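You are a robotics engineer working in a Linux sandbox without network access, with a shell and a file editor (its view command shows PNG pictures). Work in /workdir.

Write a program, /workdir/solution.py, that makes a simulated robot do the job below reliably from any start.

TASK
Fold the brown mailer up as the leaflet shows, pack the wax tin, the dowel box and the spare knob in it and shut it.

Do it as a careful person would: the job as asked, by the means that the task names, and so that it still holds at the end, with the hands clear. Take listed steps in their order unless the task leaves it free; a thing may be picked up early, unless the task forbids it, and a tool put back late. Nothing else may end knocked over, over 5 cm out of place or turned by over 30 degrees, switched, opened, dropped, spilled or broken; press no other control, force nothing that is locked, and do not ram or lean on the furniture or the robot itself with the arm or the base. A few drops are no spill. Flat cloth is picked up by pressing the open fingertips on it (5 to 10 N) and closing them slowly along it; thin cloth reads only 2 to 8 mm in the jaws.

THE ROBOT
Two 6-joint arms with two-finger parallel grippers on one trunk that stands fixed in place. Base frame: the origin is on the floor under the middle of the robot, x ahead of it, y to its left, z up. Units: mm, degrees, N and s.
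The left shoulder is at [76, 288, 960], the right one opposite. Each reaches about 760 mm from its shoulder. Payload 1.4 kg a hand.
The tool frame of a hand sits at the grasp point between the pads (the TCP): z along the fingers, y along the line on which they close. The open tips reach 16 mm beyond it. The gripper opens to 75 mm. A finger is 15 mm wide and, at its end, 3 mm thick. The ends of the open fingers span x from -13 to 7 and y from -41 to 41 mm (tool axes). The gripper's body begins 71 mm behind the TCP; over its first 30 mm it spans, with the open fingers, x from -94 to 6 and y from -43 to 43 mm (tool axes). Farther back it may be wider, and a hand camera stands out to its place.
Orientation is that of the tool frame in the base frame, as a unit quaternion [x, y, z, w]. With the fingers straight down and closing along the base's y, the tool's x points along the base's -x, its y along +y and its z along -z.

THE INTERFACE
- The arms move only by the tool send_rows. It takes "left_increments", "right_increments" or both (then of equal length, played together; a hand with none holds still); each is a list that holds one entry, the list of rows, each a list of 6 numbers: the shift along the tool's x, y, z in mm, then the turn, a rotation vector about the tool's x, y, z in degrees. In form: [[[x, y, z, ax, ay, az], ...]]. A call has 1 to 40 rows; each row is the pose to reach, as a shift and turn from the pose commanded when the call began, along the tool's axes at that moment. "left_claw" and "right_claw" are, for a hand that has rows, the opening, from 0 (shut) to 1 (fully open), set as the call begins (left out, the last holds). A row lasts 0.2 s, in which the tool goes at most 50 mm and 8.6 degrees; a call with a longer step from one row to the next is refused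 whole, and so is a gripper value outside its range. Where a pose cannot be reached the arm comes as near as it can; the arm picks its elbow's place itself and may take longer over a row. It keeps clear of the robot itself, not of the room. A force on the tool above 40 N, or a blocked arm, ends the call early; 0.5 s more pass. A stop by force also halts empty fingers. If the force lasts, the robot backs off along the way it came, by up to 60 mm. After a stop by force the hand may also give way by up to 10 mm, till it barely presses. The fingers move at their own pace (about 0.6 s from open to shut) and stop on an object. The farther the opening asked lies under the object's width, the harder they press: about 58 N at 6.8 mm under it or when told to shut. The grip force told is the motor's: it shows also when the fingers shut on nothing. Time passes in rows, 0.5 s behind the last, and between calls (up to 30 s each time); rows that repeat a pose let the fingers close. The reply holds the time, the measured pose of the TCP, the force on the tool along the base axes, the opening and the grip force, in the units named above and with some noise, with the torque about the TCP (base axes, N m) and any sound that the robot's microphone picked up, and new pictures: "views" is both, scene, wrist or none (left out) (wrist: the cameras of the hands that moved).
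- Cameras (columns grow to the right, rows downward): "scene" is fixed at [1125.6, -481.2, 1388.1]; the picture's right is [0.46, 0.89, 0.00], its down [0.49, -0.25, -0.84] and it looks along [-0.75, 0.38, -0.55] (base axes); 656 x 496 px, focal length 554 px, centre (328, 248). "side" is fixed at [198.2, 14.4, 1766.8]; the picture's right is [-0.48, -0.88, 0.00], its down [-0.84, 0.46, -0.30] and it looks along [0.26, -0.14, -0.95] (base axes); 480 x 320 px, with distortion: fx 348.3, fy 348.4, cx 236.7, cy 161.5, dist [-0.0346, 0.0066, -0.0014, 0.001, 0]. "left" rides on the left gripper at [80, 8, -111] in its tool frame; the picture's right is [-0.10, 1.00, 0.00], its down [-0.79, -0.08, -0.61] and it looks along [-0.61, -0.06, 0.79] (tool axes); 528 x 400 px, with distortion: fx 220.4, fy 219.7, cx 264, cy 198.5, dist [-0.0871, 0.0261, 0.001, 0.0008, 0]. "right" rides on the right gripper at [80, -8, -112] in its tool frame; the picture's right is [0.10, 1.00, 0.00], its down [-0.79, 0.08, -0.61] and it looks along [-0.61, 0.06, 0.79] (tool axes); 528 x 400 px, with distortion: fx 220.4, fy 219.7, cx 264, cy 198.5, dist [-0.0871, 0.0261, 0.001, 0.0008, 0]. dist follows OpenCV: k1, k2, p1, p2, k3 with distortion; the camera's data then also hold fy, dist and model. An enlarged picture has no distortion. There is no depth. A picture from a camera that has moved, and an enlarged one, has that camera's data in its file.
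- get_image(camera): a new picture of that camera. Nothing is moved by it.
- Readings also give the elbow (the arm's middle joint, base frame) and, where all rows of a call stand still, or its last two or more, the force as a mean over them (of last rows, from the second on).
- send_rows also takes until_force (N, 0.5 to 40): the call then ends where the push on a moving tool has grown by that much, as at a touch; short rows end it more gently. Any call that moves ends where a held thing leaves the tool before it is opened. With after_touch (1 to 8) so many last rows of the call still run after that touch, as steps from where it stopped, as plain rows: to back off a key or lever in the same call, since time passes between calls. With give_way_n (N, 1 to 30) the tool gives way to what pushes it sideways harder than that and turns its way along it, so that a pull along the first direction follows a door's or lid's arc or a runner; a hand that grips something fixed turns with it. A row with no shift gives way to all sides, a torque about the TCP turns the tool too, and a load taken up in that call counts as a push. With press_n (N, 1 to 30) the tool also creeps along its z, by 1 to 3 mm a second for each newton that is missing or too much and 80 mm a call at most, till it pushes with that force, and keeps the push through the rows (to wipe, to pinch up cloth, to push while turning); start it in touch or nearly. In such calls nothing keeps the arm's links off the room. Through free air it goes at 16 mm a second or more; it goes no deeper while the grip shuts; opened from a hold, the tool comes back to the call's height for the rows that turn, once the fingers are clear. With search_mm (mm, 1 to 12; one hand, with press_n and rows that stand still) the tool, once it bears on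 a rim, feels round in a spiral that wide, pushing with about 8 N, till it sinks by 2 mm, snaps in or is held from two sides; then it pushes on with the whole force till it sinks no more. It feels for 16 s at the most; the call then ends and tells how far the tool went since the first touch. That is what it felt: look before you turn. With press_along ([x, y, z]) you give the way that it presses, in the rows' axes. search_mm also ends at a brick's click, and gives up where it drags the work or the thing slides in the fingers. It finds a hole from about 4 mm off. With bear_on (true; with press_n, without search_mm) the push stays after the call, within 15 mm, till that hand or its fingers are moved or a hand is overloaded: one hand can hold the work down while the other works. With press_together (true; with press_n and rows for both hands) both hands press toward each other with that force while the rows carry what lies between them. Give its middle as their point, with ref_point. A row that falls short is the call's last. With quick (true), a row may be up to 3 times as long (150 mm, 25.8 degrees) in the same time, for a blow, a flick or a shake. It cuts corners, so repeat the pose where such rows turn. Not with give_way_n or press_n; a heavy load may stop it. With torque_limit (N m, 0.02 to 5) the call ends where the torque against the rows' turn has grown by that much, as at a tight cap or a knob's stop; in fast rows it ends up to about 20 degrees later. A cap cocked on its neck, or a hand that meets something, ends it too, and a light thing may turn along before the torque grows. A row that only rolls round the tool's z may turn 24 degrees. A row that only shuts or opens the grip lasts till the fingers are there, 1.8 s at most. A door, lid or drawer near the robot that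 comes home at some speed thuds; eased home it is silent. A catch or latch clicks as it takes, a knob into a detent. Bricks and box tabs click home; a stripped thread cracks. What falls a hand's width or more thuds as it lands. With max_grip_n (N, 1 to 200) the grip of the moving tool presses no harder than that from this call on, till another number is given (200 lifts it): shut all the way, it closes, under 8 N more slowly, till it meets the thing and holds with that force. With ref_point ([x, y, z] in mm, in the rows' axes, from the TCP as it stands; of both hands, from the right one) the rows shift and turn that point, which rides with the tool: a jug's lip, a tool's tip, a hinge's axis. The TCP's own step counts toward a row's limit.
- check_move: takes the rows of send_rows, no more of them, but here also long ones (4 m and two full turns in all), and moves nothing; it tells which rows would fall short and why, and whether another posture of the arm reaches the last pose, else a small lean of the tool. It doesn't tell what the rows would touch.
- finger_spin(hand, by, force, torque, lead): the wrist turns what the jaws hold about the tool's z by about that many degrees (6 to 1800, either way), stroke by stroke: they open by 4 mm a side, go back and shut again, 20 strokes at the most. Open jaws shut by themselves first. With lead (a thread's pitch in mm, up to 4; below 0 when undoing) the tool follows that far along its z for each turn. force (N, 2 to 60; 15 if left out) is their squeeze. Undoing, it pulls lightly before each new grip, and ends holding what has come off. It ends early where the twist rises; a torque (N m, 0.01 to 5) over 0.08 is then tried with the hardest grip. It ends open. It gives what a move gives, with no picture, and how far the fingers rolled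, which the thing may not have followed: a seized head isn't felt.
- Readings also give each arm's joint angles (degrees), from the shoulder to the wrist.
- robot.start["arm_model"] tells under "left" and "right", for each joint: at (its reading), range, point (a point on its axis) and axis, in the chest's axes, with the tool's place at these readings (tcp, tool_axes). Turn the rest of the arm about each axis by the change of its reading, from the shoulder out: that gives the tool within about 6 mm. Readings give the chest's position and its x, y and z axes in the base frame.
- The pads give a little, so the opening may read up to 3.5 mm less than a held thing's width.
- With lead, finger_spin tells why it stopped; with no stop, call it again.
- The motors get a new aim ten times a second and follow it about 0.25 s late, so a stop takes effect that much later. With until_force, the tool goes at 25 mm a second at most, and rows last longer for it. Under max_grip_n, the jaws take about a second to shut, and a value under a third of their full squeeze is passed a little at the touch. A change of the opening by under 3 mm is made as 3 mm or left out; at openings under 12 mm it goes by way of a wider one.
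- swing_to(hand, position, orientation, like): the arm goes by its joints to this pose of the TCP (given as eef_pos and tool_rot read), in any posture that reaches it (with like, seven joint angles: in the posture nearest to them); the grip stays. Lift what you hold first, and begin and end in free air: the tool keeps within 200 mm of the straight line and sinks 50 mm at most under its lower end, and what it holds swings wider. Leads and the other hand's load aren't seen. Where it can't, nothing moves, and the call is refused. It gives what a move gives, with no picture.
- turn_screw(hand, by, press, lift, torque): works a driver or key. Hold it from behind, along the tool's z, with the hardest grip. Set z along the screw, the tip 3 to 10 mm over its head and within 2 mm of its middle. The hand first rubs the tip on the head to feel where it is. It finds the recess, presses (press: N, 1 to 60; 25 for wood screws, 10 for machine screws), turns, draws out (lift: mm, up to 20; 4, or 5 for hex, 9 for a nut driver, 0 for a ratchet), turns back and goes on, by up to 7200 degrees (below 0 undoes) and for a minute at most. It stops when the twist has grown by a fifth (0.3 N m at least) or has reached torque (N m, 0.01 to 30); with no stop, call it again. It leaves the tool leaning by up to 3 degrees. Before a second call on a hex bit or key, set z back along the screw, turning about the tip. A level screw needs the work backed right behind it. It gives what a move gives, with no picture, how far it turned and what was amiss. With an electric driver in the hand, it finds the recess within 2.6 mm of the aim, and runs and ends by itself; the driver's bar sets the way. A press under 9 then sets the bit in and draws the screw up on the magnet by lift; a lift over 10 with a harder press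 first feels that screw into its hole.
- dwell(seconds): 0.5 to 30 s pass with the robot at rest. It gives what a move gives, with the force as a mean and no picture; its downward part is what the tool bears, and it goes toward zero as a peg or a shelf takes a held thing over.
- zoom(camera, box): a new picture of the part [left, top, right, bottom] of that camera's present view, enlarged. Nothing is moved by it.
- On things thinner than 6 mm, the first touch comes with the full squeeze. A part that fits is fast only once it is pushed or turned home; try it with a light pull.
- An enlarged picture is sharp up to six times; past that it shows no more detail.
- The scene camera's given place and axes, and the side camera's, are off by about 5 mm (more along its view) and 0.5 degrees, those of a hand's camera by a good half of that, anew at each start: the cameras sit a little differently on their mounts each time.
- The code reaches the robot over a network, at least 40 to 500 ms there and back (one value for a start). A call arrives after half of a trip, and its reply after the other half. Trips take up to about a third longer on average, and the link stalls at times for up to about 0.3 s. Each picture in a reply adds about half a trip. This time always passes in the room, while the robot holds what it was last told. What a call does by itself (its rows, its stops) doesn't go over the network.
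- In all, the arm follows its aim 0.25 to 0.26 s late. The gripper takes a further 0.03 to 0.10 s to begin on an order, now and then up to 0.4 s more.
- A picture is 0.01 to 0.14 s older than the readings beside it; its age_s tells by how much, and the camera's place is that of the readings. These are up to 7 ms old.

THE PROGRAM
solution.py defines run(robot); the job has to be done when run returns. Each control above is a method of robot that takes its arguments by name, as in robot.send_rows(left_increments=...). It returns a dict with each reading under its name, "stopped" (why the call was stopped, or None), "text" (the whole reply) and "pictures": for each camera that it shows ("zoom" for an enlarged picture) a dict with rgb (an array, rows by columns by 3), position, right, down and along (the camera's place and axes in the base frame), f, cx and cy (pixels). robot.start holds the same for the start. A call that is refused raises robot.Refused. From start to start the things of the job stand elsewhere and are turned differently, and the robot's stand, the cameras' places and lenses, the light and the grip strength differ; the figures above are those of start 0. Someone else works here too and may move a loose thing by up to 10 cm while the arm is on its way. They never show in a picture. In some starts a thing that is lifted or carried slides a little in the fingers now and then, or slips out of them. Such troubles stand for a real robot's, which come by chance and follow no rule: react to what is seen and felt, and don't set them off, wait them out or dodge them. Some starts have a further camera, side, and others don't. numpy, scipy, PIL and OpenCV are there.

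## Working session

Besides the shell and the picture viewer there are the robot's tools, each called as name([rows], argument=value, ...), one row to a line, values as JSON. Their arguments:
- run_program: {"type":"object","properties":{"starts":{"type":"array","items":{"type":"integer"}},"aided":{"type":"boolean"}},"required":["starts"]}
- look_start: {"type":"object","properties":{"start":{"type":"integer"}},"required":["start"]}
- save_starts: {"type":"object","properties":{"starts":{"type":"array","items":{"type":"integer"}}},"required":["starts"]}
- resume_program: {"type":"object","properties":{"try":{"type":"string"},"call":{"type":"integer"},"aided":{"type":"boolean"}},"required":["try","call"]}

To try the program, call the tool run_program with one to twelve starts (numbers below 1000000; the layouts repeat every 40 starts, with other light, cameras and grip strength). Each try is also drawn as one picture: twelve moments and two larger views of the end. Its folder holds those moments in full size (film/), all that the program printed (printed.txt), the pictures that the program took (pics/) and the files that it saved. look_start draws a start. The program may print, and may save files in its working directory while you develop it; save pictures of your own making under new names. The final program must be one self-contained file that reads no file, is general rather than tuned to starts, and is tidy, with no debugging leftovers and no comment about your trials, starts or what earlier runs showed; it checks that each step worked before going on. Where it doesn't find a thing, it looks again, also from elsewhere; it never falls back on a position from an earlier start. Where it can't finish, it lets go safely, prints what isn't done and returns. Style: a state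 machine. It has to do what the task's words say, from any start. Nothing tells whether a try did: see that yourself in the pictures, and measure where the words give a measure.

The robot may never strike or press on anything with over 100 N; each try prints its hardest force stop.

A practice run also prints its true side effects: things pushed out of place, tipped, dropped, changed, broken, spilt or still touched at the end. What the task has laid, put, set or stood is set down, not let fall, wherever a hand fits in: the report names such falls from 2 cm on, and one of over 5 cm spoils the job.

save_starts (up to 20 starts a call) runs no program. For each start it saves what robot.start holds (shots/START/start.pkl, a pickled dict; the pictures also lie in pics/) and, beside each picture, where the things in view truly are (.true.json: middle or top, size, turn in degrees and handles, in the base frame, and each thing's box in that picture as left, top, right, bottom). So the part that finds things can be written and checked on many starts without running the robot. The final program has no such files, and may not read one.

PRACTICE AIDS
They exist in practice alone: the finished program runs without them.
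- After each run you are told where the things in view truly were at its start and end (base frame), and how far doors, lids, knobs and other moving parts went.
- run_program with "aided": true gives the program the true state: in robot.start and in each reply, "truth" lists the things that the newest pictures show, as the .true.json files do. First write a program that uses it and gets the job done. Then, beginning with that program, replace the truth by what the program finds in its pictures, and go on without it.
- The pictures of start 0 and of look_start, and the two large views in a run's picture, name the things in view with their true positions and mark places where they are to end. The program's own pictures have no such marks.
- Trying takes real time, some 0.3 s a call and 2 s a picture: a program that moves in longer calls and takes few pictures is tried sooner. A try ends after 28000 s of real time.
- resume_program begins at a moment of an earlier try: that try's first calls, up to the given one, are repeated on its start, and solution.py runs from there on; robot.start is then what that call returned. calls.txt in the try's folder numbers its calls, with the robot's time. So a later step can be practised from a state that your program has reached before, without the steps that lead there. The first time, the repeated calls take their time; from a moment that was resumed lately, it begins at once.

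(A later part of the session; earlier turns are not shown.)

```bash
cd /workdir; cat src/30_steps.py
```

```text
# ------------------------------------------------------------------ folding

PRY_X = 30  # where along the front wall the first fold is made
HUB = (0, 46)  # the middle of the flat blank
SPOTS = [(side * x, y) for side in (1, -1) for x, y in (
    (180, 28), (180, -28), (124, 0), (115, 80), (115, -80), (55, -82), (60, 82), (105, 178), (45, 242), (60, 150),
    (60, 0))]
HOVER = 45  # the height from which fingertips come down on the flat blank
SETTING = 8  # seconds for which a crease is held, to take its set
HOLD_X, HOLD_LEAN = 56, 20  # where the helping hand holds the front wall, and how it leans
GRIP_DEPTH = 28  # how far from its crease the fingertips hold the front wall


def side_of(box, hand):
    """The sign of the mailer's x on this hand's side of the robot."""
    return 1 if box.axes[1, 0] * OUTWARD[hand] > 0 else -1


def bearing(side, degrees):
    """A bearing that is given for the mailer's +x side, mirrored to this side."""
    return degrees if side > 0 else 180 - degrees


def on_front(box, x, angle, side, lean=0, crease=(-56, .8), force=np.zeros(3), depth=GRIP_DEPTH):
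    """The hand in the plane of the front wall, when that stands at this angle."""
    return Aim(box.at(x, crease[0] - depth * cos(angle), crease[1] + depth * sin(angle)),
               box.hand(side * lean, angle - 90, bearing(side, 0)), force)


def take_front(rig, hand, box, x, angle, lean=0):
    """Pinches the front wall from above, sets it upright and tells how high it is held."""
    side = side_of(box, hand)
    for slant in (angle, (angle + 90) / 2, 90):
        astride = on_front(box, x, angle, side, lean, depth=GRIP_DEPTH + 2)
        astride = astride._replace(axes=on_front(box, x, slant, side, lean).axes)
        above = astride._replace(at=astride.at - 65 * astride.axes[:, 2])
        if rig.reaches(hand, [above, astride]) > 6 and (above.at - 180 * above.axes[:, 2])[0] > 190:
            break
    rig.swing(hand, above._replace(at=above.at + 15 * Z), 55)
    rig.go(hand, above, astride)
    rig.grip(hand, 0)
    rig.go(hand, on_front(box, x, 90, side, lean), on_front(box, x, 90, side, lean, force=8 * Z), hold=1)
    depth = box.local(rig.here(hand).at)[2] - .8
    rig.goal[hand] = on_front(box, x, 90, side, lean, depth=depth)
    return depth


def let_go(rig, hand, width=25):
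    """Opens the jaws and draws the fingers up and back."""
    if rig.goal[hand].force.any():
        rig.shift(hand, Z)
    rig.grip(hand, width, hold=2)
    rig.shift(hand, 65 * unit(Z - rig.goal[hand].axes[:, 2]))


def press_down(rig, hand, at, axes, width, force=14, height=90):
    rig.swing(hand, Aim(at + height * Z, axes), width)
    rig.go(hand, *[Aim(at + gap * Z, axes) for gap in (20, 9, 4, 0)], Aim(at, axes, force * Z))


def lift_off(rig, hand, height=90):
    rig.go(hand, rig.goal[hand]._replace(force=np.zeros(3)),
           rig.goal[hand]._replace(at=rig.goal[hand].at + height * Z, force=np.zeros(3)))


def drag(rig, places, touches, press=10):
    """Slides the flat blank through these places under a fingertip of each hand."""
    ways = {}
    for hand, (spot, axes) in touches.items():
        points = [place.at(*spot, 1.6) for place in places]
        steps = np.diff(points, axis=0)
        ways[hand] = [Aim(point, axes, press * (Z - .55 * step / max(np.linalg.norm(step), 2)))
                      for point, step in zip(points[1:], steps)] + [Aim(points[-1], axes, press * Z)]
        press_down(rig, hand, points[0], axes, 0, press, HOVER)
    rig.move(ways, step=15)
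    rig.move({hand: [way[-1]._replace(force=np.zeros(3)), Aim(way[-1].at + HOVER * Z, way[-1].axes)]
              for hand, way in ways.items()})


# A fingertip on a spot of the blank, and the balls that hold its arm at some places of a slide.
Touch = namedtuple('Touch', 'spot axes middles radii')


def touch_at(rig, hand, spot, places, edge):
    """A way for the hand to stay on that spot of the blank through these places, or None."""
    track = np.array([place.at(*spot) for place in places])
    if track[:, 0].min() < max(edge + 18, 205) or (track[:, 1] * OUTWARD[hand]).min() < -160:
        return None
    for camera, lean in ((125, 0), (125, 15), (100, 10), (150, 22)):
        axes = leaning(camera * OUTWARD[hand], lean)
        postures, margin = rig.postures(hand, [Aim(at, axes) for at in (*track, *(track[[0, -1]] + HOVER * Z))])
        if margin > 9 and min(rig.room(hand, q, 0, rig.obstacles[rig.obstacles[:, 2] > TABLE + 15]).min()
                              for q in postures) > 12:
            middles, radii = zip(*[rig.arms[hand].balls(q, 0) for q in postures])
            return Touch(spot, axes, middles, radii[0])
    return None


def plan_drag(rig, box, goal, edge):
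    """The longest slide toward the goal for which both hands find a spot on the blank."""
    turn = wrap(goal.yaw - box.yaw)
    for share in (1, .7, .5, .35, .2):
        swept = turn * share
        if abs(swept) > 70:
            continue
        hub = goal.at(*HUB)
        if abs(turn) > 30:
            hub[0] = edge + 110
        first = box.at(*HUB)
        places = between(box, placed(HUB, first + (hub - first) * min(1, 1.5 * share), box.yaw + 1.1 * swept), HUB)
        some = places[::max(1, len(places) // 3)] + places[-1:]
        left, right = ([touch for spot in SPOTS if (touch := touch_at(rig, hand, spot, some, edge))] for hand in HANDS)
        pairs = [(np.linalg.norm(np.subtract(a.spot, b.spot)), a, b) for a in left for b in right
                 if all((cdist(*middles) - a.radii - b.radii[:, None]).min() > 25
                        for middles in zip(b.middles, a.middles))]
        apart, a, b = max(pairs, key=lambda pair: pair[0], default=(0, None, None))
        if apart > 250:
            return places, {LEFT: a[:2], RIGHT: b[:2]}
    raise Trouble('the hands find no hold on the blank')


def between(start, end, spot=(0, 0)):
    """Places from start to end, over which that spot of the mailer goes straight."""
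    turn, first, last = wrap(end.yaw - start.yaw), start.at(*spot), end.at(*spot)
    count = 2 + int(max(abs(turn) / 6, np.linalg.norm(last - first) / 15))
    return [placed(spot, first + (last - first) * share, start.yaw + turn * share)
            for share in np.linspace(0, 1, count)]


def placed(spot, at, yaw):
    """The place that has this spot of the mailer at that point."""
    return Place(*(at[:2] - (spin(yaw * Z) @ vec(*spot, 0))[:2]), yaw)


def pry_front(rig, hand, box):
    """Clamps the flat front wall between its crease and its edge and levers the edge up."""
    side = side_of(box, hand)
    tilted = lambda lean: box.hand(0, lean, bearing(side, 0))
    press_down(rig, hand, box.at(side * PRY_X, -74, .8), tilted(-2), OPEN, 24)
    rig.grip(hand, 0, force=14, hold=5)
    inner = vec(0, -side * rig.width(hand) / 2, 16)
    pivot = rig.here(hand, inner).at * vec(1, 1, 0) + box.at(0, 0, 1.6) * Z
    for lean in (0, 10, 17, 24, 31, 40):
        rig.go(hand, Aim(pivot, tilted(lean), 28 * Z, inner), turn=4)
        if rig.width(hand) < 40:
            break
    rig.go(hand, Aim(pivot + 12 * Z, tilted(lean), point=inner), width=OPEN)
    rig.go(hand, Aim(box.at(side * PRY_X, -80, 60), tilted(0)))


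def push_front_up(rig, hand, box):
    """One finger holds the base down while the other pushes the half raised wall over."""
    side = side_of(box, hand)
    tilted = lambda lean: box.hand(0, lean, bearing(side, 0))
    press_down(rig, hand, box.at(side * PRY_X, -74, .8), tilted(0), OPEN, 21)
    rig.grip(hand, 0, force=7, hold=5)
    inner = vec(0, -side * rig.width(hand) / 2, 16)
    pivot = rig.here(hand, inner).at * vec(1, 1, 0) + box.at(0, 0, 1.6) * Z
    rig.go(hand, *[Aim(pivot, tilted(lean), 24 * Z, inner) for lean in (2, 25)], turn=4)
    rig.go(hand, Aim(pivot, tilted(38), 24 * Z, inner), max_grip_n=16, width=0, turn=4, hold=4)
    tip = rig.here(hand).at
    rig.go(hand, Aim(tip + 3 * Z, tilted(38)), Aim(tip + 3 * Z, tilted(0)))
    rig.go(hand, Aim(tip + box.along(0, -6, 20), tilted(0)), width=45)
    lift_off(rig, hand, 50)


def fold_back(rig, hand, box, depth):
    """Tips the base, by the held front wall, over the back wall and down again."""
    side, helper = side_of(box, hand), OTHER[hand]

    def tipped(base, wall, press=0., spring=0., away=0.):
        crease = 56 - away - 112 * cos(min(base, 130)), .8 + 112 * sin(base)
        return on_front(box, side * PRY_X, wall, side, crease=crease, depth=depth,
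                        force=box.axes @ spin(-base * X) @ vec(0, -press, -spring))

    press_down(rig, helper, box.at(-side * 72, 94, 1.6), box.hand(-side * 38, 25, bearing(-side, 0)), 0, 14)
    rig.go(hand, tipped(15, 90, 0, 1), tipped(30, 90, 0, 1), tipped(45, 90, 1, 2), tipped(60, 90, 3, 3),
           tipped(75, 90, 5, 3), tipped(90, 93, 8, 3), tipped(107, 102, 10, 3))
    spring = 3
    for _ in range(2):
        spring += rig.insist(hand, box.along(0, sin(107), cos(107)))
        depth -= (rig.here(hand).at - rig.goal[hand].at) @ rig.goal[hand].axes[:, 2]
        rig.go(hand, tipped(107, 102, 10, spring))
    pin = rig.goal[helper]._replace(force=np.zeros(3))
    rig.go(helper, *[pin._replace(at=pin.at + box.along(-side * out, back, up))
                     for out, back, up in ((0, 0, 0), (10, 5, 20), (130, 30, 60), (250, 30, 120))])
    rig.park(helper)
    for base, wall, press in ((118, 112, 8), (130, 120, 5), (140, 125, 3), (146, 127, 2)):
        rig.go(hand, tipped(base, wall, press, spring))
        spring += rig.insist(hand, box.along(0, sin(base), cos(base)))
    rig.dwell(2.5 * SETTING)
    rig.go(hand, *[tipped(base, wall, away=away) for base, wall, away in (
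        (135, 125, 0), (120, 120, 10), (105, 112, 25), (90, 105, 45), (70, 105, 45), (50, 105, 45), (35, 105, 30),
        (18, 105, 12), (0, 110, 0), (0, 90, 0))])


def carry(rig, hand, box, to):
    """Slides the mailer by the held front wall toward another place, and tells where it has got to."""
    aim = rig.goal[hand]
    at, axes = box.local(aim.at) + 2.5 * Z, box.axes.T @ aim.axes
    rig.go(hand, *[Aim(place.at(*at), place.axes @ axes) for place in between(box, to)[1:]])
    return placed(at[:2], rig.here(hand).at, to.yaw)


def pin_side(rig, hand, box):
    """Holds the flat side panel on this hand's side down."""
    side = side_of(box, hand)
    press_down(rig, hand, box.at(side * 168, -3, 1.6), box.hand(side * 35, 0, bearing(side, 0)), OPEN, 18)


def crease_front(rig, hand, box, angle, peak=149):
    """Pushes the front wall well over, so that it springs back to upright."""
    side = side_of(box, hand)
    inward = lambda wall: box.along(0, sin(wall), cos(wall))

    def outside(wall, push=0.):
        return Aim(box.at(side * 26, -56 - 38 * cos(wall), .8 + 38 * sin(wall)) - 4.5 * inward(wall),
                   box.hand(side * 18, np.interp(wall, (50, 110), (-22, -5)), bearing(side, 0)), -push * inward(wall))

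    way = [outside(wall, np.interp(wall, (angle, angle + 50), (0, 4.5))) for wall in np.linspace(angle, peak, 10)]
    start = way[0]._replace(at=way[0].at + box.along(0, -26))
    rig.swing(hand, start._replace(at=start.at + 70 * Z), 0)
    rig.go(hand, start, *way)
    for _ in range(2):
        rig.insist(hand, inward(peak))
    rig.dwell(SETTING)
    rig.go(hand, outside(130), outside(110), outside(90), outside(75), outside(75)._replace(at=outside(75).at + 70 * Z))


def fold_ear(rig, hand, box, end, wall):
    """Hooks a finger behind the ear at this end (+1 is the back) and pushes it well round.

    At the back the jaws stand open, which keeps the hand's body in front of the lid's wing.
    """
    side = side_of(box, hand)
    width, forward = (60, 10) if end > 0 else (0, 0)

    def behind(angle, reach=39, gap=3, height=23):
        crease = 56 + height * cos(wall) / sin(wall)
        at = box.at(side * (93.4 + reach * cos(angle) + gap * sin(angle)),
                    end * (crease - reach * sin(angle) + gap * cos(angle)), height)
        axes = box.hand(side * np.interp(angle, (20, 90), (48, 43)), -forward, bearing(side, 0))
        return Aim(at, axes, point=vec(0, -side * width / 2, 16))

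    hook = behind(0, 37, 15)
    beside = hook._replace(at=hook.at + box.along(side * 40, 0, 5))
    rig.swing(hand, beside._replace(at=beside.at + box.along(side * 10, -end * 10, 45)), width)
    rig.go(hand, beside, hook, *[behind(angle) for angle in np.linspace(10, 152, 10)])
    rig.dwell(SETTING)
    rig.go(hand, *[behind(angle) for angle in (125, 105, 85, 65)],
           behind(65)._replace(at=behind(65).at + box.along(side * 60, 0, 30)))


def hold_front(rig, hand, box, angle):
    """Takes the front wall near this hand's end of it, out of the other hand's way."""
    return take_front(rig, hand, box, side_of(box, hand) * HOLD_X, angle, HOLD_LEAN)


def holding(box, hand, depth, angle):
    side = side_of(box, hand)
    return on_front(box, side * HOLD_X, angle, side, HOLD_LEAN, depth=depth)


def hold_back_upright(rig, hand, box, wall):
    """Pinches the back ear on this hand's side and turns the back wall upright by it."""
    side, crease = side_of(box, hand), box.at(0, 56, .8)

    def turned(aim, by):
        turn = spin(box.along(by, 0))
        return Aim(crease + turn @ (aim.at - crease), turn @ aim.axes)

    astride = lambda y, z: turned(Aim(box.at(side * 93.4, y, z), box.hand(0, -44, bearing(side, -90))), wall - 90)
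    rig.swing(hand, astride(0, 95), 40)
    rig.go(hand, astride(12, 62), astride(28, 24), hold=1)
    rig.grip(hand, 0)
    held = rig.here(hand)
    rig.go(hand, *[turned(held, by) for by in np.linspace(0, 88.5 - wall, 4)], hold=1)


def on_side(box, hand, y=-5, z=91, press=0):
    """The hand astride the side wall or above it, with the lowest corner of its fingertips at y, z."""
    side = side_of(box, hand)
    return Aim(box.at(side * 93.4, y, z), box.hand(0, -38, bearing(side, -90)), press * Z, vec(6, 0, 16))


def hold_side(rig, hand, box):
    """Stands the fingertips on the base and clamps both ears, or the finished wall, on this hand's side."""
    astride = partial(on_side, box, hand)
    rig.swing(hand, astride(), 44)
    rig.go(hand, astride(0, 60), astride(8, 22))
    rig.go(hand, astride(8, 9), astride(8, 4), astride(8, 1.6), astride(8, 1.6, 4), width=16, hold=2)
    rig.grip(hand, 0)
    rig.go(hand, astride(8, 1.6, 8))


def at_side(box, hand, x, z, outward, offset, forward=34):
    """The hand at the side wall, leaning outward, with the point that lies so far toward its inner finger at x, z."""
    side = side_of(box, hand)
    return Aim(box.at(side * x, -14, z), box.hand(side * outward, -forward, bearing(side, -90)),
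               point=vec(0, side * offset, 16))


def raise_side(rig, hand, box):
    """The other hand tips the mailer, and this one gets under the flat side panel and pushes it up and over."""
    side, helper, tip = side_of(box, hand), OTHER[hand], partial(at_side, box, hand)
    level = rig.goal[helper]
    edge, roll = box.at(-side * 95.7, 0), spin(box.along(0, -side * 24))
    rig.swing(hand, tip(235, 110, 62, 0, 10), 0)
    rig.go(helper, level._replace(at=edge + roll @ (level.at - edge), axes=roll @ level.axes))
    rig.go(hand, tip(225, 50, 65, 0, 10), tip(152, 44, 65, 0, 12))
    rig.move({hand: [tip(134, 42, 60, 0, 20)], helper: [level]})
    rig.go(hand, tip(122, 48, 50, 0, 28), tip(112, 56, 40, 0))
    rig.go(hand, tip(108, 64, 35, 15), tip(101, 76, 30, 15), width=30)
    rig.go(hand, tip(87, 78, 27, 15), tip(76, 70, 25, 15), tip(71, 57, 22, 15), step=12)


def raise_side_again(rig, hand, box):
    """One finger pushes the half rolled side wall upright, and the other creases its top and presses it inward."""
    side, tip = side_of(box, hand), partial(at_side, box, hand)

    def on_top(z, press=0):
        return Aim(box.at(side * 90.5, -28, z), tip(0, 0, 52, 0, 18).axes, press * box.along(side * .15, 0, 1),
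                   vec(0, side * 16, 2))

    rig.swing(hand, tip(190, 90, 55, -23, 20), 46)
    rig.go(hand, tip(175, 30, 55, -23, 20), tip(130, 30, 55, -23, 26), tip(100, 37, 52, -23, 26), step=15)
    rig.go(hand, on_top(72), on_top(57), width=32, step=6)
    rig.go(hand, on_top(56, 27), hold=4)
    rig.go(hand, on_top(58), on_top(66), step=6)
    rig.go(hand, tip(71, 57, 22, 15), width=30, step=6, turn=4)


def latch_side(rig, hand, box):
    """Presses the inner wall down and pinches it home, easing the pinch till both tabs are heard to go in."""
    tip, clicks = partial(at_side, box, hand), rig.clicks
    rig.go(hand, tip(70, 42, 10, 15), tip(70, 24, 0, 15), tip(74, 12, 0, 15), step=10)
    rig.go(hand, tip(93, 12, 0, 0), width=0, step=4, hold=3, max_grip_n=200)
    for grip in (12, 8, 5):
        if rig.clicks < clicks + 2:
            rig.go(hand, tip(93, 10, 0, 0)._replace(force=16 * Z), width=0, hold=4, max_grip_n=grip)
    let_go(rig, hand)


# ------------------------------------------------------------------ packing

LOW, OVER_WALLS = 34, 78  # the heights at which things are carried
ACROSS = {TIN: 52, DOWELS: 38, KNOB: 34}  # the width by which each thing is gripped
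BERTHS = {KNOB: (-2, -22, 20), TIN: (-36, 13, 35), DOWELS: (43, -2, 29)}  # x, y and the hand's lean


# A way to hold a thing: the hand, the bearing of its camera, its lean and the thing's width in its jaws.
Grasp = namedtuple('Grasp', 'hand camera lean across')


def body(name, place):
    """Points on the rim of the thing's top."""
    rim = grid((-30, -15, 0, 15, 30), (-19, 0, 19)) if name == DOWELS else rings(ACROSS[name] / 2)
    return np.array([place.at(x, y, 20) for x, y in rim])


def over(at, grasp, height):
    return Aim(vec(*at[:2], TABLE + height), leaning(grasp.camera, grasp.lean))


def before(at, grasp):
    """From where the hand comes down on a thing."""
    aim = over(at, grasp, LOW)
    return aim._replace(at=aim.at - 55 * aim.axes[:, 2])


def ease(rig, at, grasp, obstacles):
    """How freely the hand gets at a thing in this way: the least of its margins, in degrees and mm."""
    postures, margin = rig.postures(grasp.hand, [over(at, grasp, 6), over(at, grasp, LOW), before(at, grasp)])
    if margin < 3:
        return margin - 100
    middles, radii = rig.arms[grasp.hand].balls(postures[0], OPEN)
    above = (middles[:, 2] - radii)[len(FINGER_BALLS) * 2:].min() - TABLE
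    return min(margin, above, *[rig.room(grasp.hand, q, OPEN, obstacles).min() + 5 for q in postures], 25)


def best_grasp(rig, name, place, obstacles, leans, endwise=False):
    """The easiest way to take the thing with one of these leans, the first of them preferred, and its ease."""
    hand = LEFT if place.origin[1] > 0 else RIGHT
    if name == DOWELS:
        ways = [(place.yaw + turn, 60 if turn % 180 else 38) for turn in range(0, 360, 90 if endwise else 180)]
    else:
        ways = [(camera * OUTWARD[hand], ACROSS[name]) for camera in range(45, 230, 15)]
    grasps = [Grasp(hand, camera, lean, across) for camera, across in ways for lean in leans]
    eases = [ease(rig, place.origin, grasp, obstacles) for grasp in grasps]
    best = np.argmax([value - abs(grasp.lean - leans[0]) / 8 - abs(wrap(grasp.camera - 150 * OUTWARD[hand])) / 30
                      for grasp, value in zip(grasps, eases)])
    return grasps[best], eases[best]


def pick_up(rig, at, grasp):
    """Takes the thing under the hand and lifts it."""
    rig.go(grasp.hand, over(at, grasp, LOW - 6), over(at, grasp, 6), step=15)
    rig.grip(grasp.hand, 0, 14, hold=5)
    if abs(rig.width(grasp.hand) + 1 - grasp.across) > 7:
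        raise Trouble('the jaws missed the thing')
    rig.loaded.add(grasp.hand)
    rig.go(grasp.hand, over(at, grasp, LOW))


def set_down(rig, at, grasp):
    """Lowers the held thing onto the point under it and lets go."""
    hand, floor = grasp.hand, at[2] - TABLE
    if rig.width(hand) < grasp.across - 12:
        raise Trouble('the thing has slipped out of the jaws')
    rig.go(hand, over(at, grasp, rig.goal[hand].at[2] - TABLE), over(at, grasp, floor + 13), over(at, grasp, floor + 5))
    rig.loaded.discard(hand)
    rig.grip(hand, grasp.across + 8, hold=2)
    rig.go(hand, over(at, grasp, OVER_WALLS))


# ------------------------------------------------------------------ shutting

def on_lid(box, tilt, x, along, inward=0.):
    """A point beside the lid, which is that far on its way from upright to shut."""
    return box.at(x, 55.5 - along * sin(tilt) - inward * cos(tilt), 54.9 + along * cos(tilt) - inward * sin(tilt))


def on_tuck(box, hand, tilt, lean, press=0., shear=0., reach=26, x=45):
    """The hand astride the tuck flap, which leans forward by that much."""
    side = side_of(box, hand)
    return Aim(on_lid(box, tilt, side * x, 109.5) + box.along(0, -reach * sin(lean), reach * cos(lean)),
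               box.axes @ spin(lean * X) @ spin(side * 34 * Y) @ upright(bearing(side, 0)),
               box.along(0, -press * sin(tilt) - shear * cos(tilt), press * cos(tilt) - shear * sin(tilt)))


def take_tuck(rig, hand, box, lid, tilt=0):
    """Pinches the tuck flap and holds the mailer down by it, with the lid upright."""
    lean = max(lid, 0)
    rig.swing(hand, on_tuck(box, hand, lid, lean + 12, reach=45, x=150), 60)
    rig.go(hand, on_tuck(box, hand, lid, lean + 5, reach=35, x=100), on_tuck(box, hand, lid, lean))
    rig.grip(hand, 0)
    rig.go(hand, on_tuck(box, hand, tilt, tilt, 4))


def leave_tuck(rig, hand, box):
    rig.go(hand, on_tuck(box, hand, 0, 0), width=40, hold=2)
    rig.go(hand, on_tuck(box, hand, 0, 5, reach=35, x=100), on_tuck(box, hand, 0, 15, reach=45, x=170))


def fold_wing(rig, hand, box, peak=150):
    """Pushes the wing on this hand's side well round, so that it springs back to square."""
    side, helper = side_of(box, hand), OTHER[hand]

    def behind(angle, reach=33, gap=3, push=0.):
        at = on_lid(box, 0, side * (87.4 + reach * cos(angle) + gap * sin(angle)), 76,
                    reach * sin(angle) - gap * cos(angle))
        heading = np.interp(angle, (60, 150), (0, 30))
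        return Aim(at, box.axes @ spin(-side * heading * Z) @ spin(side * 60 * Y) @ upright(bearing(side, 0)),
                   push * box.along(side * sin(angle), cos(angle)))

    rig.swing(hand, behind(0, 95, 22), 0)
    held = rig.goal[helper]
    way = [behind(angle, push=min(3, 1 + angle / 60)) for angle in np.linspace(10, peak, 10)]
    rig.go(hand, behind(0, 33, 22))
    rig.move({hand: way, helper: [held._replace(force=held.force - aim.force) for aim in way]}, step=15)
    rig.dwell(SETTING)
    rig.move({hand: [behind(angle) for angle in (130, 110, 90, 70)] + [behind(70, 33, 60)], helper: [held]})


def crease_tuck(rig, hand, box):
    """Turns the held tuck flap forward, and then the lid a little."""
    helper = OTHER[hand]
    take_front(rig, helper, box, side_of(box, helper) * 62, 88, 32)
    rig.go(helper, rig.goal[helper]._replace(force=6 * Z))
    rig.go(hand, *[on_tuck(box, hand, -.62 * lean, lean, 0, .5 + lean / 60) for lean in np.linspace(12, 74, 7)])
    rig.dwell(SETTING)
    rig.go(hand, *[on_tuck(box, hand, tilt, lean) for tilt, lean in ((-25, 70), (-8, 64), (10, 64), (2, 66))])
    rig.go(hand, width=30, hold=2)
    rig.shift(hand, box.along(side_of(box, hand) * 110, -10, 5))
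    let_go(rig, helper)


def tuck_in(rig, hand, box, lid, tuck):
    """Draws the lid down with one finger on it and one on its flap, which goes in behind the front wall.

    The other hand stands behind the mailer and keeps it from sliding off.
    """
    side, helper, width = side_of(box, hand), OTHER[hand], 50

    def astride(tilt, angle, gap=1., drag=0., reach=30, x=18):
        at = on_lid(box, tilt, side * x, 109.5 + reach * cos(angle) + gap * sin(angle),
                    reach * sin(angle) - gap * cos(angle))
        push = max(0, angle - tuck + 8) / 18 * (gap < 5)
        return Aim(at, box.hand(side * 35, min(0, 50 - tilt), bearing(side, 0)),
                   box.axes @ spin((tilt + angle) * X) @ vec(0, push, -drag), vec(5, side * width / 2, 16))

    def on_top(tilt, along, lean, opening=width, press=2.):
        return Aim(on_lid(box, tilt, side * 18, along, -1), box.hand(side * 35, -lean, bearing(side, 0)), press * Z,
                   vec(5, -side * opening / 2, 16))

    def backing(x, y, z, force=np.zeros(3)):
        return Aim(box.at(-side * x, y, z), box.hand(-side * 52, 20 if x < 100 else 8, bearing(-side, 0)), force)

    rig.swing(hand, astride(lid, tuck, 30, x=170), width)
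    rig.go(hand, astride(lid, tuck, 25), astride(lid, tuck),
           *[astride(tilt, tuck + tilt / 5) for tilt in np.linspace(lid + 8, 47, 4)], step=15)
    rig.swing(helper, backing(150, 80, 72), 0)
    rig.go(helper, backing(40, 72, 60), backing(12, 68, 44), backing(12, 59, 44))
    way = [astride(tilt, angle, drag=drag) for tilt, angle, drag in (
        (47, 85, .2), (48, 98, .5), (50, 108, .8), (53, 114, 1), (60, 114, 1.3), (67, 114, 1.3), (74, 112, 1.3))]
    for part in (way[:2], way[2:4], way[4:]):
        rig.move({hand: part, helper: [backing(12, 59, 44, -aim.force * vec(1, 1, 0)) for aim in part]}, step=8, hold=1)
    rig.move({hand: [on_top(77, 62, 14), on_top(81, 62, 3)], helper: [backing(12, 60, 44)]}, step=8, turn=4)
    rig.go(helper, backing(12, 66, 44), backing(150, 80, 72))
    rig.go(hand, on_top(83, 76, 0, OPEN), on_top(90, 78, 0, OPEN), on_top(90, 78, 0, OPEN, 12), width=OPEN, step=8)
    rig.dwell(3)
    lift_off(rig, hand)
```

```bash
cd /workdir; cat src/40_job.py
```

```text
# ------------------------------------------------------------------ the job

MIDDLE = vec(390, 20, 770)  # of the room in which the mailer is worked on
FOLDING = Place(385, 0, -90)  # where the mailer stands from the ears on, with its front toward the robot
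PLEASING = .35  # the least agreement between the mailer and the pictures


class Stuck(Exception):
    """The job cannot go on."""


def lookout(hand, variant=0):
    """From where a hand's camera looks at the mailer."""
    camera, lean, distance = ((118, 28, 465), (152, 24, 440), (97, 34, 410))[variant]
    return viewpoint(MIDDLE, distance, leaning(camera * OUTWARD[hand], lean))


def astray(box, goal, distance, turn):
    return np.linalg.norm(box.origin - goal.origin) > distance or abs(wrap(box.yaw - goal.yaw)) > turn


class Job:
    """The state machine. A state that finds its goal met names the next one; else it works, looks and stays."""

    def __init__(self, robot):
        self.rig = Rig(robot)
        self.eyes, self.mailer = Eyes(self.rig), Mailer()
        self.edge = None  # the x of the table's near edge
        self.leaflet = np.zeros((0, 3))
        self.fixes = []  # what the pictures of the flat blank tell of the cameras
        self.sights, self.table_sights = [], []  # the newest pictures of the mailer, and of the table
        self.things, self.packed = {}, []  # where the things on the table are, and those in the mailer
        self.unsure = {}  # the creases that have been worked on since the last look, and the range of each
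        self.taken = None  # the grasp of the thing that is carried, and where it was taken
        self.clicks = Counter()  # how many tabs have been heard to go in on each hand's side
        self.tries = Counter()

    def run(self):
        state = self.survey
        try:
            while state:
                try:
                    state = state()
                except (Trouble, self.rig.robot.Refused) as trouble:
                    print(f'In "{state.__name__}": {trouble}.')
                    self.recover()
            print('The mailer is folded, packed and shut.')
        except Stuck as stuck:
            self.free_hands()
            print(f'Not done: could not {stuck}; the mailer is not packed and shut.')

    def attempt(self, what, tries, creases=()):
        """Counts a try at something. The creases that it moves are given with their lowest, likely and highest angle."""
        self.tries[what] += 1
        if self.tries[what] > tries:
            raise Stuck(what)
        self.unsure.update(creases)

    # ---- looking

    def glance(self, hands, reach=35):
        """Follows the mailer in new pictures, from these hands as they are and from the fixed cameras."""
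        mailer = copy.deepcopy(self.mailer)
        for crease, (_, likely, _) in self.unsure.items():
            mailer[crease] = likely
        points = np.r_[mailer.points(), self.mailer.points()]
        self.sights = [self.eyes.take_close(camera, points) for camera in (*hands, *self.eyes.stands)]
        return self.accept(mailer, reach)

    def peek(self, hands):
        """A glance in the middle of a step, when the mailer cannot have gone far."""
        box = self.mailer.box
        if not self.glance(hands, 20) or astray(self.mailer.box, box, 25, 12):
            raise Trouble('the mailer is not where it was')

    def accept(self, mailer, reach):
        spans = {crease: (low, high) for crease, (low, _, high) in self.unsure.items()}
        if track(mailer, self.sights, reach, spans) < PLEASING:
            return False
        self.mailer, self.unsure = mailer, {}
        self.note_obstacles()
        return True

    def look(self, reach=35):
        """Takes the hands away and finds the mailer, from elsewhere and on the whole table if need be."""
        self.rig.swing_apart({hand: lookout(hand) for hand in HANDS})
        if self.glance(HANDS, reach):
            return
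        for variant in range(3):
            self.rig.swing_apart({hand: lookout(hand, variant) for hand in HANDS})
            self.sights = [self.eyes.take(camera) for camera in (*HANDS, *self.eyes.stands)]
            mailer = copy.deepcopy(self.mailer)
            for crease, angles in self.unsure.items():
                mailer[crease] = angles[(1, 0, 2)[variant]]
            find_anywhere(mailer, self.sights, SLACK)
            if self.accept(mailer, 30):
                return
        raise Stuck('find the mailer')

    def look_for_things(self):
        """Finds the things that aren't packed yet, looking from further places until all are seen."""
        missing, sights = [name for name in BERTHS if name not in self.packed and name not in self.things], []
        for x, y, lean in ((400, 340, 16), (600, 300, 24), (420, 120, 18), (420, 500, 22)):
            if not missing:
                break
            self.rig.swing_apart({hand: viewpoint(vec(x, y * OUTWARD[hand], TABLE), 410, leaning(
                165 * OUTWARD[hand], lean)) for hand in HANDS})
            sights += [self.eyes.take(camera) for camera in (*HANDS, *(() if sights else self.eyes.stands))]
            found = {name: find_thing(name, sights) for name in missing}
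            self.things.update({name: place for name, place in found.items() if place})
            missing = [name for name in missing if name not in self.things]
            self.table_sights = sights
        if missing:
            raise Stuck(f'find the {missing[0]}')
        self.note_obstacles()

    def note_obstacles(self, but=None):
        self.rig.obstacles = np.concatenate(
            [self.mailer.points(), self.leaflet] + [body(name, place) for name, place in self.things.items() if name != but])

    # ---- getting out of trouble

    def free_hands(self):
        """Puts a carried thing back, opens the jaws and draws the hands away."""
        rig = self.rig
        steps = []
        if self.taken and rig.loaded:
            grasp, at = self.taken
            steps += [lambda: rig.swing(grasp.hand, over(at, grasp, LOW)), lambda: set_down(rig, at, grasp)]
        for hand in HANDS:
            steps += [lambda hand=hand: self.release(hand)]
        for step in steps + [lambda: rig.swing_apart({hand: lookout(hand) for hand in HANDS})]:
            try:
                step()
            except (Trouble, rig.robot.Refused):
                pass
        self.taken = None

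    def release(self, hand):
        rig = self.rig
        rig.loaded.discard(hand)
        rig.goal[hand] = rig.here(hand)
        if rig.goal[hand].at[2] < TABLE + 230:
            rig.grip(hand, min(OPEN, rig.width(hand) + 18), hold=2)
            rig.shift(hand, 25 * Z - 55 * rig.goal[hand].axes[:, 2])

    def recover(self):
        while True:
            self.attempt('keep the arms from being stopped', 20)
            self.free_hands()
            try:
                return self.look(60) if self.edge else None
            except (Trouble, self.rig.robot.Refused):
                pass

    # ---- getting ready

    def survey(self):
        """Finds the flat blank with cameras that are not yet calibrated."""
        self.attempt('find the blank', 5)
        turn, self.edge = self.tries['find the blank'], None
        if turn == 1:
            sights = [self.eyes.develop(camera, picture) for camera, picture in self.rig.robot.start['pictures'].items()]
        else:
            self.rig.swing_apart({hand: lookout(hand, turn % 3) for hand in HANDS})
            sights = [self.eyes.take(camera) for camera in (*HANDS, *self.eyes.stands)]
        stands = [sight for sight in sights if sight.camera not in HANDS]
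        find_anywhere(self.mailer, sights if turn > 2 else stands, ROUGH_SLACK if turn > 2 else STAND_DOUBT[18:])
        fixes = [self.eyes.fix(self.mailer, sight, 9 * (sight.camera in HANDS)) for sight in sights]
        self.leaflet = find_leaflet(sights)
        self.sights = [sight for sight, fix in zip(sights, fixes) if fix]
        self.fixes = [fix for fix in fixes if fix]
        return self.calibrate if len(self.fixes) > 1 else self.survey

    def calibrate(self):
        """Looks at the blank from many postures of each arm, which tells where the hands truly are."""
        rig, eyes, fixes = self.rig, self.eyes, self.fixes
        self.attempt('calibrate the arms', 3)
        eyes.adjust(self.mailer, fixes)
        self.note_obstacles()

        def add(camera):
            sight = eyes.take(camera)
            fix = eyes.fix(self.mailer, sight, 9 if sum(fix.mount.camera == camera for fix in fixes) < 3 else 3)
            if fix:
                fixes.append(fix)
                self.sights.append(sight)
                eyes.adjust(self.mailer, fixes)

        for hand in HANDS:
            rig.park(OTHER[hand])
            for aim in tour(rig, hand, self.mailer.box.at(*HUB)) + [lookout(hand)]:
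                rig.swing(hand, aim, OPEN, hold=2)
                add(hand)
        rig.swing_apart({hand: lookout(hand) for hand in HANDS})
        for camera in (*HANDS, *eyes.stands):
            add(camera)
        good = Counter(fix.mount.camera for fix, miss in zip(fixes, eyes.adjust(self.mailer, fixes)) if miss < 6)
        if min(good[hand] for hand in HANDS) < 12 or sum(good.values()) < .85 * len(fixes):
            return self.survey
        self.edge, self.leaflet = find_edge(self.sights), find_leaflet(self.sights[-12:])
        return self.clear

    def prying_place(self):
        """Where the blank lies while its long walls are raised, with its front away from the robot."""
        return Place(max(410, self.edge + 120), 110, 100)

    def out_of_the_way(self, at, name):
        """By how much a thing at this point clears the room that the blank and the hands need."""
        hubs = [place.at(*HUB) for place in between(self.mailer.box, self.prying_place(), HUB)]
        hubs += [vec(self.edge + 110, hub[1], TABLE) for hub in hubs] + [vec(380, 150, TABLE)]
        return min(cdist([at], hubs).min() - 250 - ACROSS[name] / 2, abs(at[1]) - 405)

    def clear(self):
        """Sets the three things aside, where the blank does not sweep them and they can be taken later."""
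        self.look_for_things()
        for name, place in self.things.items():
            self.note_obstacles(but=name)
            if self.out_of_the_way(place.origin, name) < 0 or self.packing_grasp(name, place)[1] < 12:
                self.attempt(f'set the {name} aside', 4)
                self.set_aside(name)
                return self.clear
        self.look()
        return self.align

    # ---- moving the things

    def packing_grasp(self, name, place):
        return best_grasp(self.rig, name, place, self.rig.obstacles, [BERTHS[name][2]])

    def fetch(self, name, choose):
        """Looks at the thing from close by, and picks it up with the grasp that choose gives for its place."""
        rig = self.rig
        self.note_obstacles(but=name)
        place = self.things.pop(name)
        for _ in range(3):
            grasp, ease = choose(name, place)
            if ease < 3:
                raise Trouble(f'no hand gets at the {name}')
            rig.swing(grasp.hand, before(place.origin, grasp), OPEN)
            rig.go(grasp.hand, over(place.origin, grasp, LOW - 4), hold=2)
            seen = find_thing(name, [self.eyes.take(grasp.hand)], place.origin)
            if seen is None:
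                raise Trouble(f'the {name} is not where it was')
            if not astray(seen, place, 12, 10):
                grasp = grasp._replace(camera=grasp.camera + wrap(seen.yaw - place.yaw))
                self.taken = grasp, seen.origin
                pick_up(rig, seen.origin, grasp)
                return grasp, seen
            place = seen
        raise Trouble(f'the {name} does not stay put')

    def free_spot(self, name, hand):
        """A place on the bare table, out of the way and apart from the other things."""
        others = [place.origin for other, place in self.things.items() if other != name] + [vec(0, 0, 0)]
        rim = np.c_[rings(25, 60), np.zeros(24)]

        def merit(at):
            bare = np.max([sample(bare_table(sight), sight.project(at + rim)) for sight in self.table_sights], 0)
            return (min(self.out_of_the_way(at, name), 15) + min(cdist([at], others).min() - 135, 0)
                    - 100 * (bare < .5).mean() - np.linalg.norm(at[:2] - (430, 430 * OUTWARD[hand])) / 15)

        xs = np.arange(max(330, self.edge + 70), 560, 20)
        return max(grid(xs, OUTWARD[hand] * np.arange(415, 500, 15), [TABLE]), key=merit)

    def set_aside(self, name):
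        rig = self.rig
        grasp, place = self.fetch(name, lambda name, place: best_grasp(
            rig, name, place, rig.obstacles, (22, 10, 0, 30, 38, 45, -12, -24), endwise=True))
        spot = self.free_spot(name, grasp.hand)
        turned = lambda camera: Place(*spot[:2], place.yaw + camera - grasp.camera if name == DOWELS else 0)

        def merit(camera):
            later = self.packing_grasp(name, turned(camera))[1] if name == DOWELS else np.inf
            return min(ease(rig, spot, grasp._replace(camera=camera), rig.obstacles), later) - abs(
                wrap(camera - grasp.camera)) / 60

        camera = max(np.arange(45, 230, 15) * OUTWARD[grasp.hand], key=merit)
        rig.swing(grasp.hand, over(spot, grasp._replace(camera=camera), LOW))
        set_down(rig, spot, grasp._replace(camera=camera))
        self.things[name], self.taken = turned(camera), None

    # ---- folding

    def align(self):
        """Slides and turns the flat blank to where its front wall can be lifted."""
        goal = self.prying_place()
        if not astray(self.mailer.box, goal, 25, 7):
            return self.pry
        self.attempt('turn the blank', 14)
        places, touches = plan_drag(self.rig, self.mailer.box, goal, self.edge)
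        drag(self.rig, places, touches)
        self.mailer.box = places[-1]
        self.look(70)
        return self.align

    def pry(self):
        """Gives the front wall its first bend."""
        if self.mailer[FRONT] > 15:
            return self.raise_front
        box = self.mailer.box
        if astray(box, self.prying_place(), 70, 18) or box.at(*HUB)[0] < self.edge + 45:
            return self.align
        self.attempt('lift the front wall', 8, {FRONT: (0, 12, 50)})
        pry_front(self.rig, LEFT, box)
        self.look()
        return self.pry

    def raise_front(self):
        if self.mailer[FRONT] > 45:
            return self.raise_back
        if self.mailer[FRONT] < 12:
            return self.pry
        self.attempt('raise the front wall', 4, {FRONT: (0, 62, 100)})
        push_front_up(self.rig, LEFT, self.mailer.box)
        self.look()
        return self.raise_front

    def raise_back(self):
        """Folds the back wall and, in the same grip, turns the mailer most of the way round."""
        if self.mailer[BACK] > 45:
            return self.turn
        rig, box = self.rig, self.mailer.box
        self.attempt('raise the back wall', 3, {FRONT: (10, 42, 100), BACK: (0, 75, 100)})
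        depth = take_front(rig, LEFT, box, PRY_X, self.mailer[FRONT])
        self.mailer.box = box = carry(rig, LEFT, box, Place(max(420, self.edge + 120), 110, 100))
        fold_back(rig, LEFT, box, depth)
        self.mailer.box = carry(rig, LEFT, box, Place(max(365, self.edge + 70), 170, -105))
        let_go(rig, LEFT, OPEN)
        self.look()
        return self.raise_back

    def turn(self):
        """Brings the mailer to the middle, with its front toward the robot."""
        if not astray(self.mailer.box, FOLDING, 25, 8):
            return self.square_front
        self.bring_back()
        return self.turn

    def bring_back(self):
        box, front = self.mailer.box, self.mailer[FRONT]
        self.attempt('bring the mailer to the middle', 6, {FRONT: (front - 25, front, 100)})
        hand = LEFT if box.origin[1] > -30 else RIGHT
        take_front(self.rig, hand, box, side_of(box, hand) * PRY_X, front)
        self.mailer.box = carry(self.rig, hand, box, FOLDING)
        let_go(self.rig, hand, OPEN)
        self.look()

    def square_front(self):
        if self.mailer[FRONT] > 82:
            return self.ears
        box = self.mailer.box
        self.attempt('fold the front wall upright', 3, {FRONT: (20, 88, 110)})
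        pin_side(self.rig, RIGHT, box)
        crease_front(self.rig, LEFT, box, self.mailer[FRONT])
        lift_off(self.rig, RIGHT)
        self.look()
        return self.square_front

    def ears(self):
        rig, box = self.rig, self.mailer.box
        for hand in HANDS:
            side = side_of(box, hand)
            ears = [(end, (ear, side)) for end, ear in ((1, BACK_EAR), (-1, FRONT_EAR)) if self.mailer[ear, side] < 80]
            if ears:
                self.attempt(f'fold the {hand} ears', 3,
                             {FRONT: (60, 88, 100), **{ear: (-20, 91, 130) for _, ear in ears}})
                depth = hold_front(rig, OTHER[hand], box, self.mailer[FRONT])
                rig.go(OTHER[hand], holding(box, OTHER[hand], depth, 80))
                for end, _ in ears:
                    fold_ear(rig, hand, box, end, self.mailer[BACK] if end > 0 else 80)
                rig.go(OTHER[hand], holding(box, OTHER[hand], depth, 91))
                let_go(rig, OTHER[hand], 40)
                self.look()
                return self.ears
        return self.sides

    def clamp_ears(self, hand):
        """Has the other hand clamp its ears while this one keeps the back wall upright, as the roll needs it."""
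        rig, box, helper = self.rig, self.mailer.box, OTHER[hand]
        flat = self.mailer[OUTER, side_of(box, hand)] < 30
        self.attempt('hold the back wall upright', 8, {BACK: (68, 88.5, 95)})
        if flat:
            hold_back_upright(rig, hand, box, self.mailer[BACK])
        else:
            take_tuck(rig, hand, box, self.tilt(), -1)
        rig.swing(helper, on_side(box, helper), 44, hold=2)
        self.peek([helper])
        box = self.mailer.box
        hold_side(rig, helper, box)
        self.unsure[BACK] = (76, 88.5, 95)
        if flat:
            let_go(rig, hand, 40)
        else:
            leave_tuck(rig, hand, box)
        rig.swing(hand, lookout(hand), hold=2)
        self.peek([hand])
        if not -4 < self.tilt() < 1.3:
            raise Trouble('the back wall is not held upright')

    def rolled(self, hand):
        """Whether the side wall stands by itself and its tabs were heard to go in, or it has withstood three tries."""
        return self.mailer[OUTER, side_of(self.mailer.box, hand)] > 82 and (
            self.clicks[hand] > 0 or self.tries[f'roll the {hand} side wall in'] > 2)

    def sides(self):
        """Rolls the side walls in, till their tabs have clicked and they stand by themselves."""
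        rig, box = self.rig, self.mailer.box
        for hand in (RIGHT, LEFT):
            side, what = side_of(box, hand), f'roll the {hand} side wall in'
            if self.rolled(hand):
                self.mailer[TOP, side], self.mailer[INNER, side] = 87, 92
                continue
            if self.rolled(OTHER[hand]):
                hold_side(rig, OTHER[hand], box)
            else:
                self.clamp_ears(hand)
            self.attempt(what, 5, {(OUTER, side): (0, 89.5, 95), (INNER, side): (-90, 92, 100),
                                   FRONT: (75, 89, 93), BACK: (65, 88, 93)})
            clicks = rig.clicks
            try:
                (raise_side if self.mailer[OUTER, side] < 30 else raise_side_again)(rig, hand, self.mailer.box)
                self.mailer[TOP, side] = 87
                latch_side(rig, hand, self.mailer.box)
                let_go(rig, OTHER[hand])
            finally:
                self.clicks[hand] += rig.clicks - clicks
            self.look()
            return self.sides
        return self.pack

    # ---- packing and shutting

    def pack(self):
        name = next((name for name in BERTHS if name not in self.packed), None)
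        if astray(self.mailer.box, FOLDING, *((35, 12) if name else (25, 6))):
            self.bring_back()
            return self.pack
        if name is None:
            return self.wings
        self.look_for_things()
        self.attempt(f'pack the {name}', 6)
        self.note_obstacles(but=name)
        if self.packing_grasp(name, self.things[name])[1] < 6:
            self.set_aside(name)
            return self.pack
        rig, (x, y, _) = self.rig, BERTHS[name]
        grasp, _ = self.fetch(name, self.packing_grasp)
        box, hand = self.mailer.box, grasp.hand
        grasp = grasp._replace(camera=box.yaw - 90)
        rig.swing(hand, over(box.at(side_of(box, hand) * 200, y), grasp, LOW))
        rig.go(hand, over(box.at(side_of(box, hand) * 160, y), grasp, OVER_WALLS), over(box.at(x, y), grasp, OVER_WALLS),
               hold=2)
        self.peek([hand])
        set_down(rig, self.mailer.box.at(x, y, 1.6), grasp._replace(camera=self.mailer.box.yaw - 90))
        self.taken = None
        self.look()
        place = find_thing(name, self.sights, self.mailer.box.at(x, y), 60)
        if place and (abs(self.mailer.box.local(place.origin)[:2]) < (80, 45)).all():
            self.packed.append(name)
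        return self.pack

    def tilt(self):
        """How far the lid is on its way from upright to shut."""
        return self.mailer[BACK] + self.mailer[LID] - 90

    def wings(self):
        rig, box = self.rig, self.mailer.box
        for hand in (RIGHT, LEFT):
            wing = WING, side_of(box, hand)
            if self.mailer[wing] < 88:
                self.attempt(f'fold the {hand} wing', 3, {LID: (-25, 0, 25), wing: (0, 95, 130)})
                take_tuck(rig, OTHER[hand], box, self.tilt())
                fold_wing(rig, hand, box)
                leave_tuck(rig, OTHER[hand], box)
                self.look()
                return self.wings
        return self.tuck

    def tuck(self):
        if self.mailer[TUCK] > 50:
            return self.shut
        box = self.mailer.box
        self.attempt('fold the tuck flap', 3, {LID: (-35, -5, 25), TUCK: (-10, 66, 110)})
        take_tuck(self.rig, RIGHT, box, self.tilt())
        crease_tuck(self.rig, RIGHT, box)
        self.look()
        return self.tuck

    def shut(self):
        if self.tilt() > 85 and self.mailer[TUCK] > 80:
            return None
        self.attempt('shut the lid', 4, {LID: (-20, 90, 92), TUCK: (40, 89, 125)})
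        tuck_in(self.rig, RIGHT, self.mailer.box, self.tilt(), self.mailer[TUCK])
        self.look()
        return self.shut


def run(robot):
    Job(robot).run()
```

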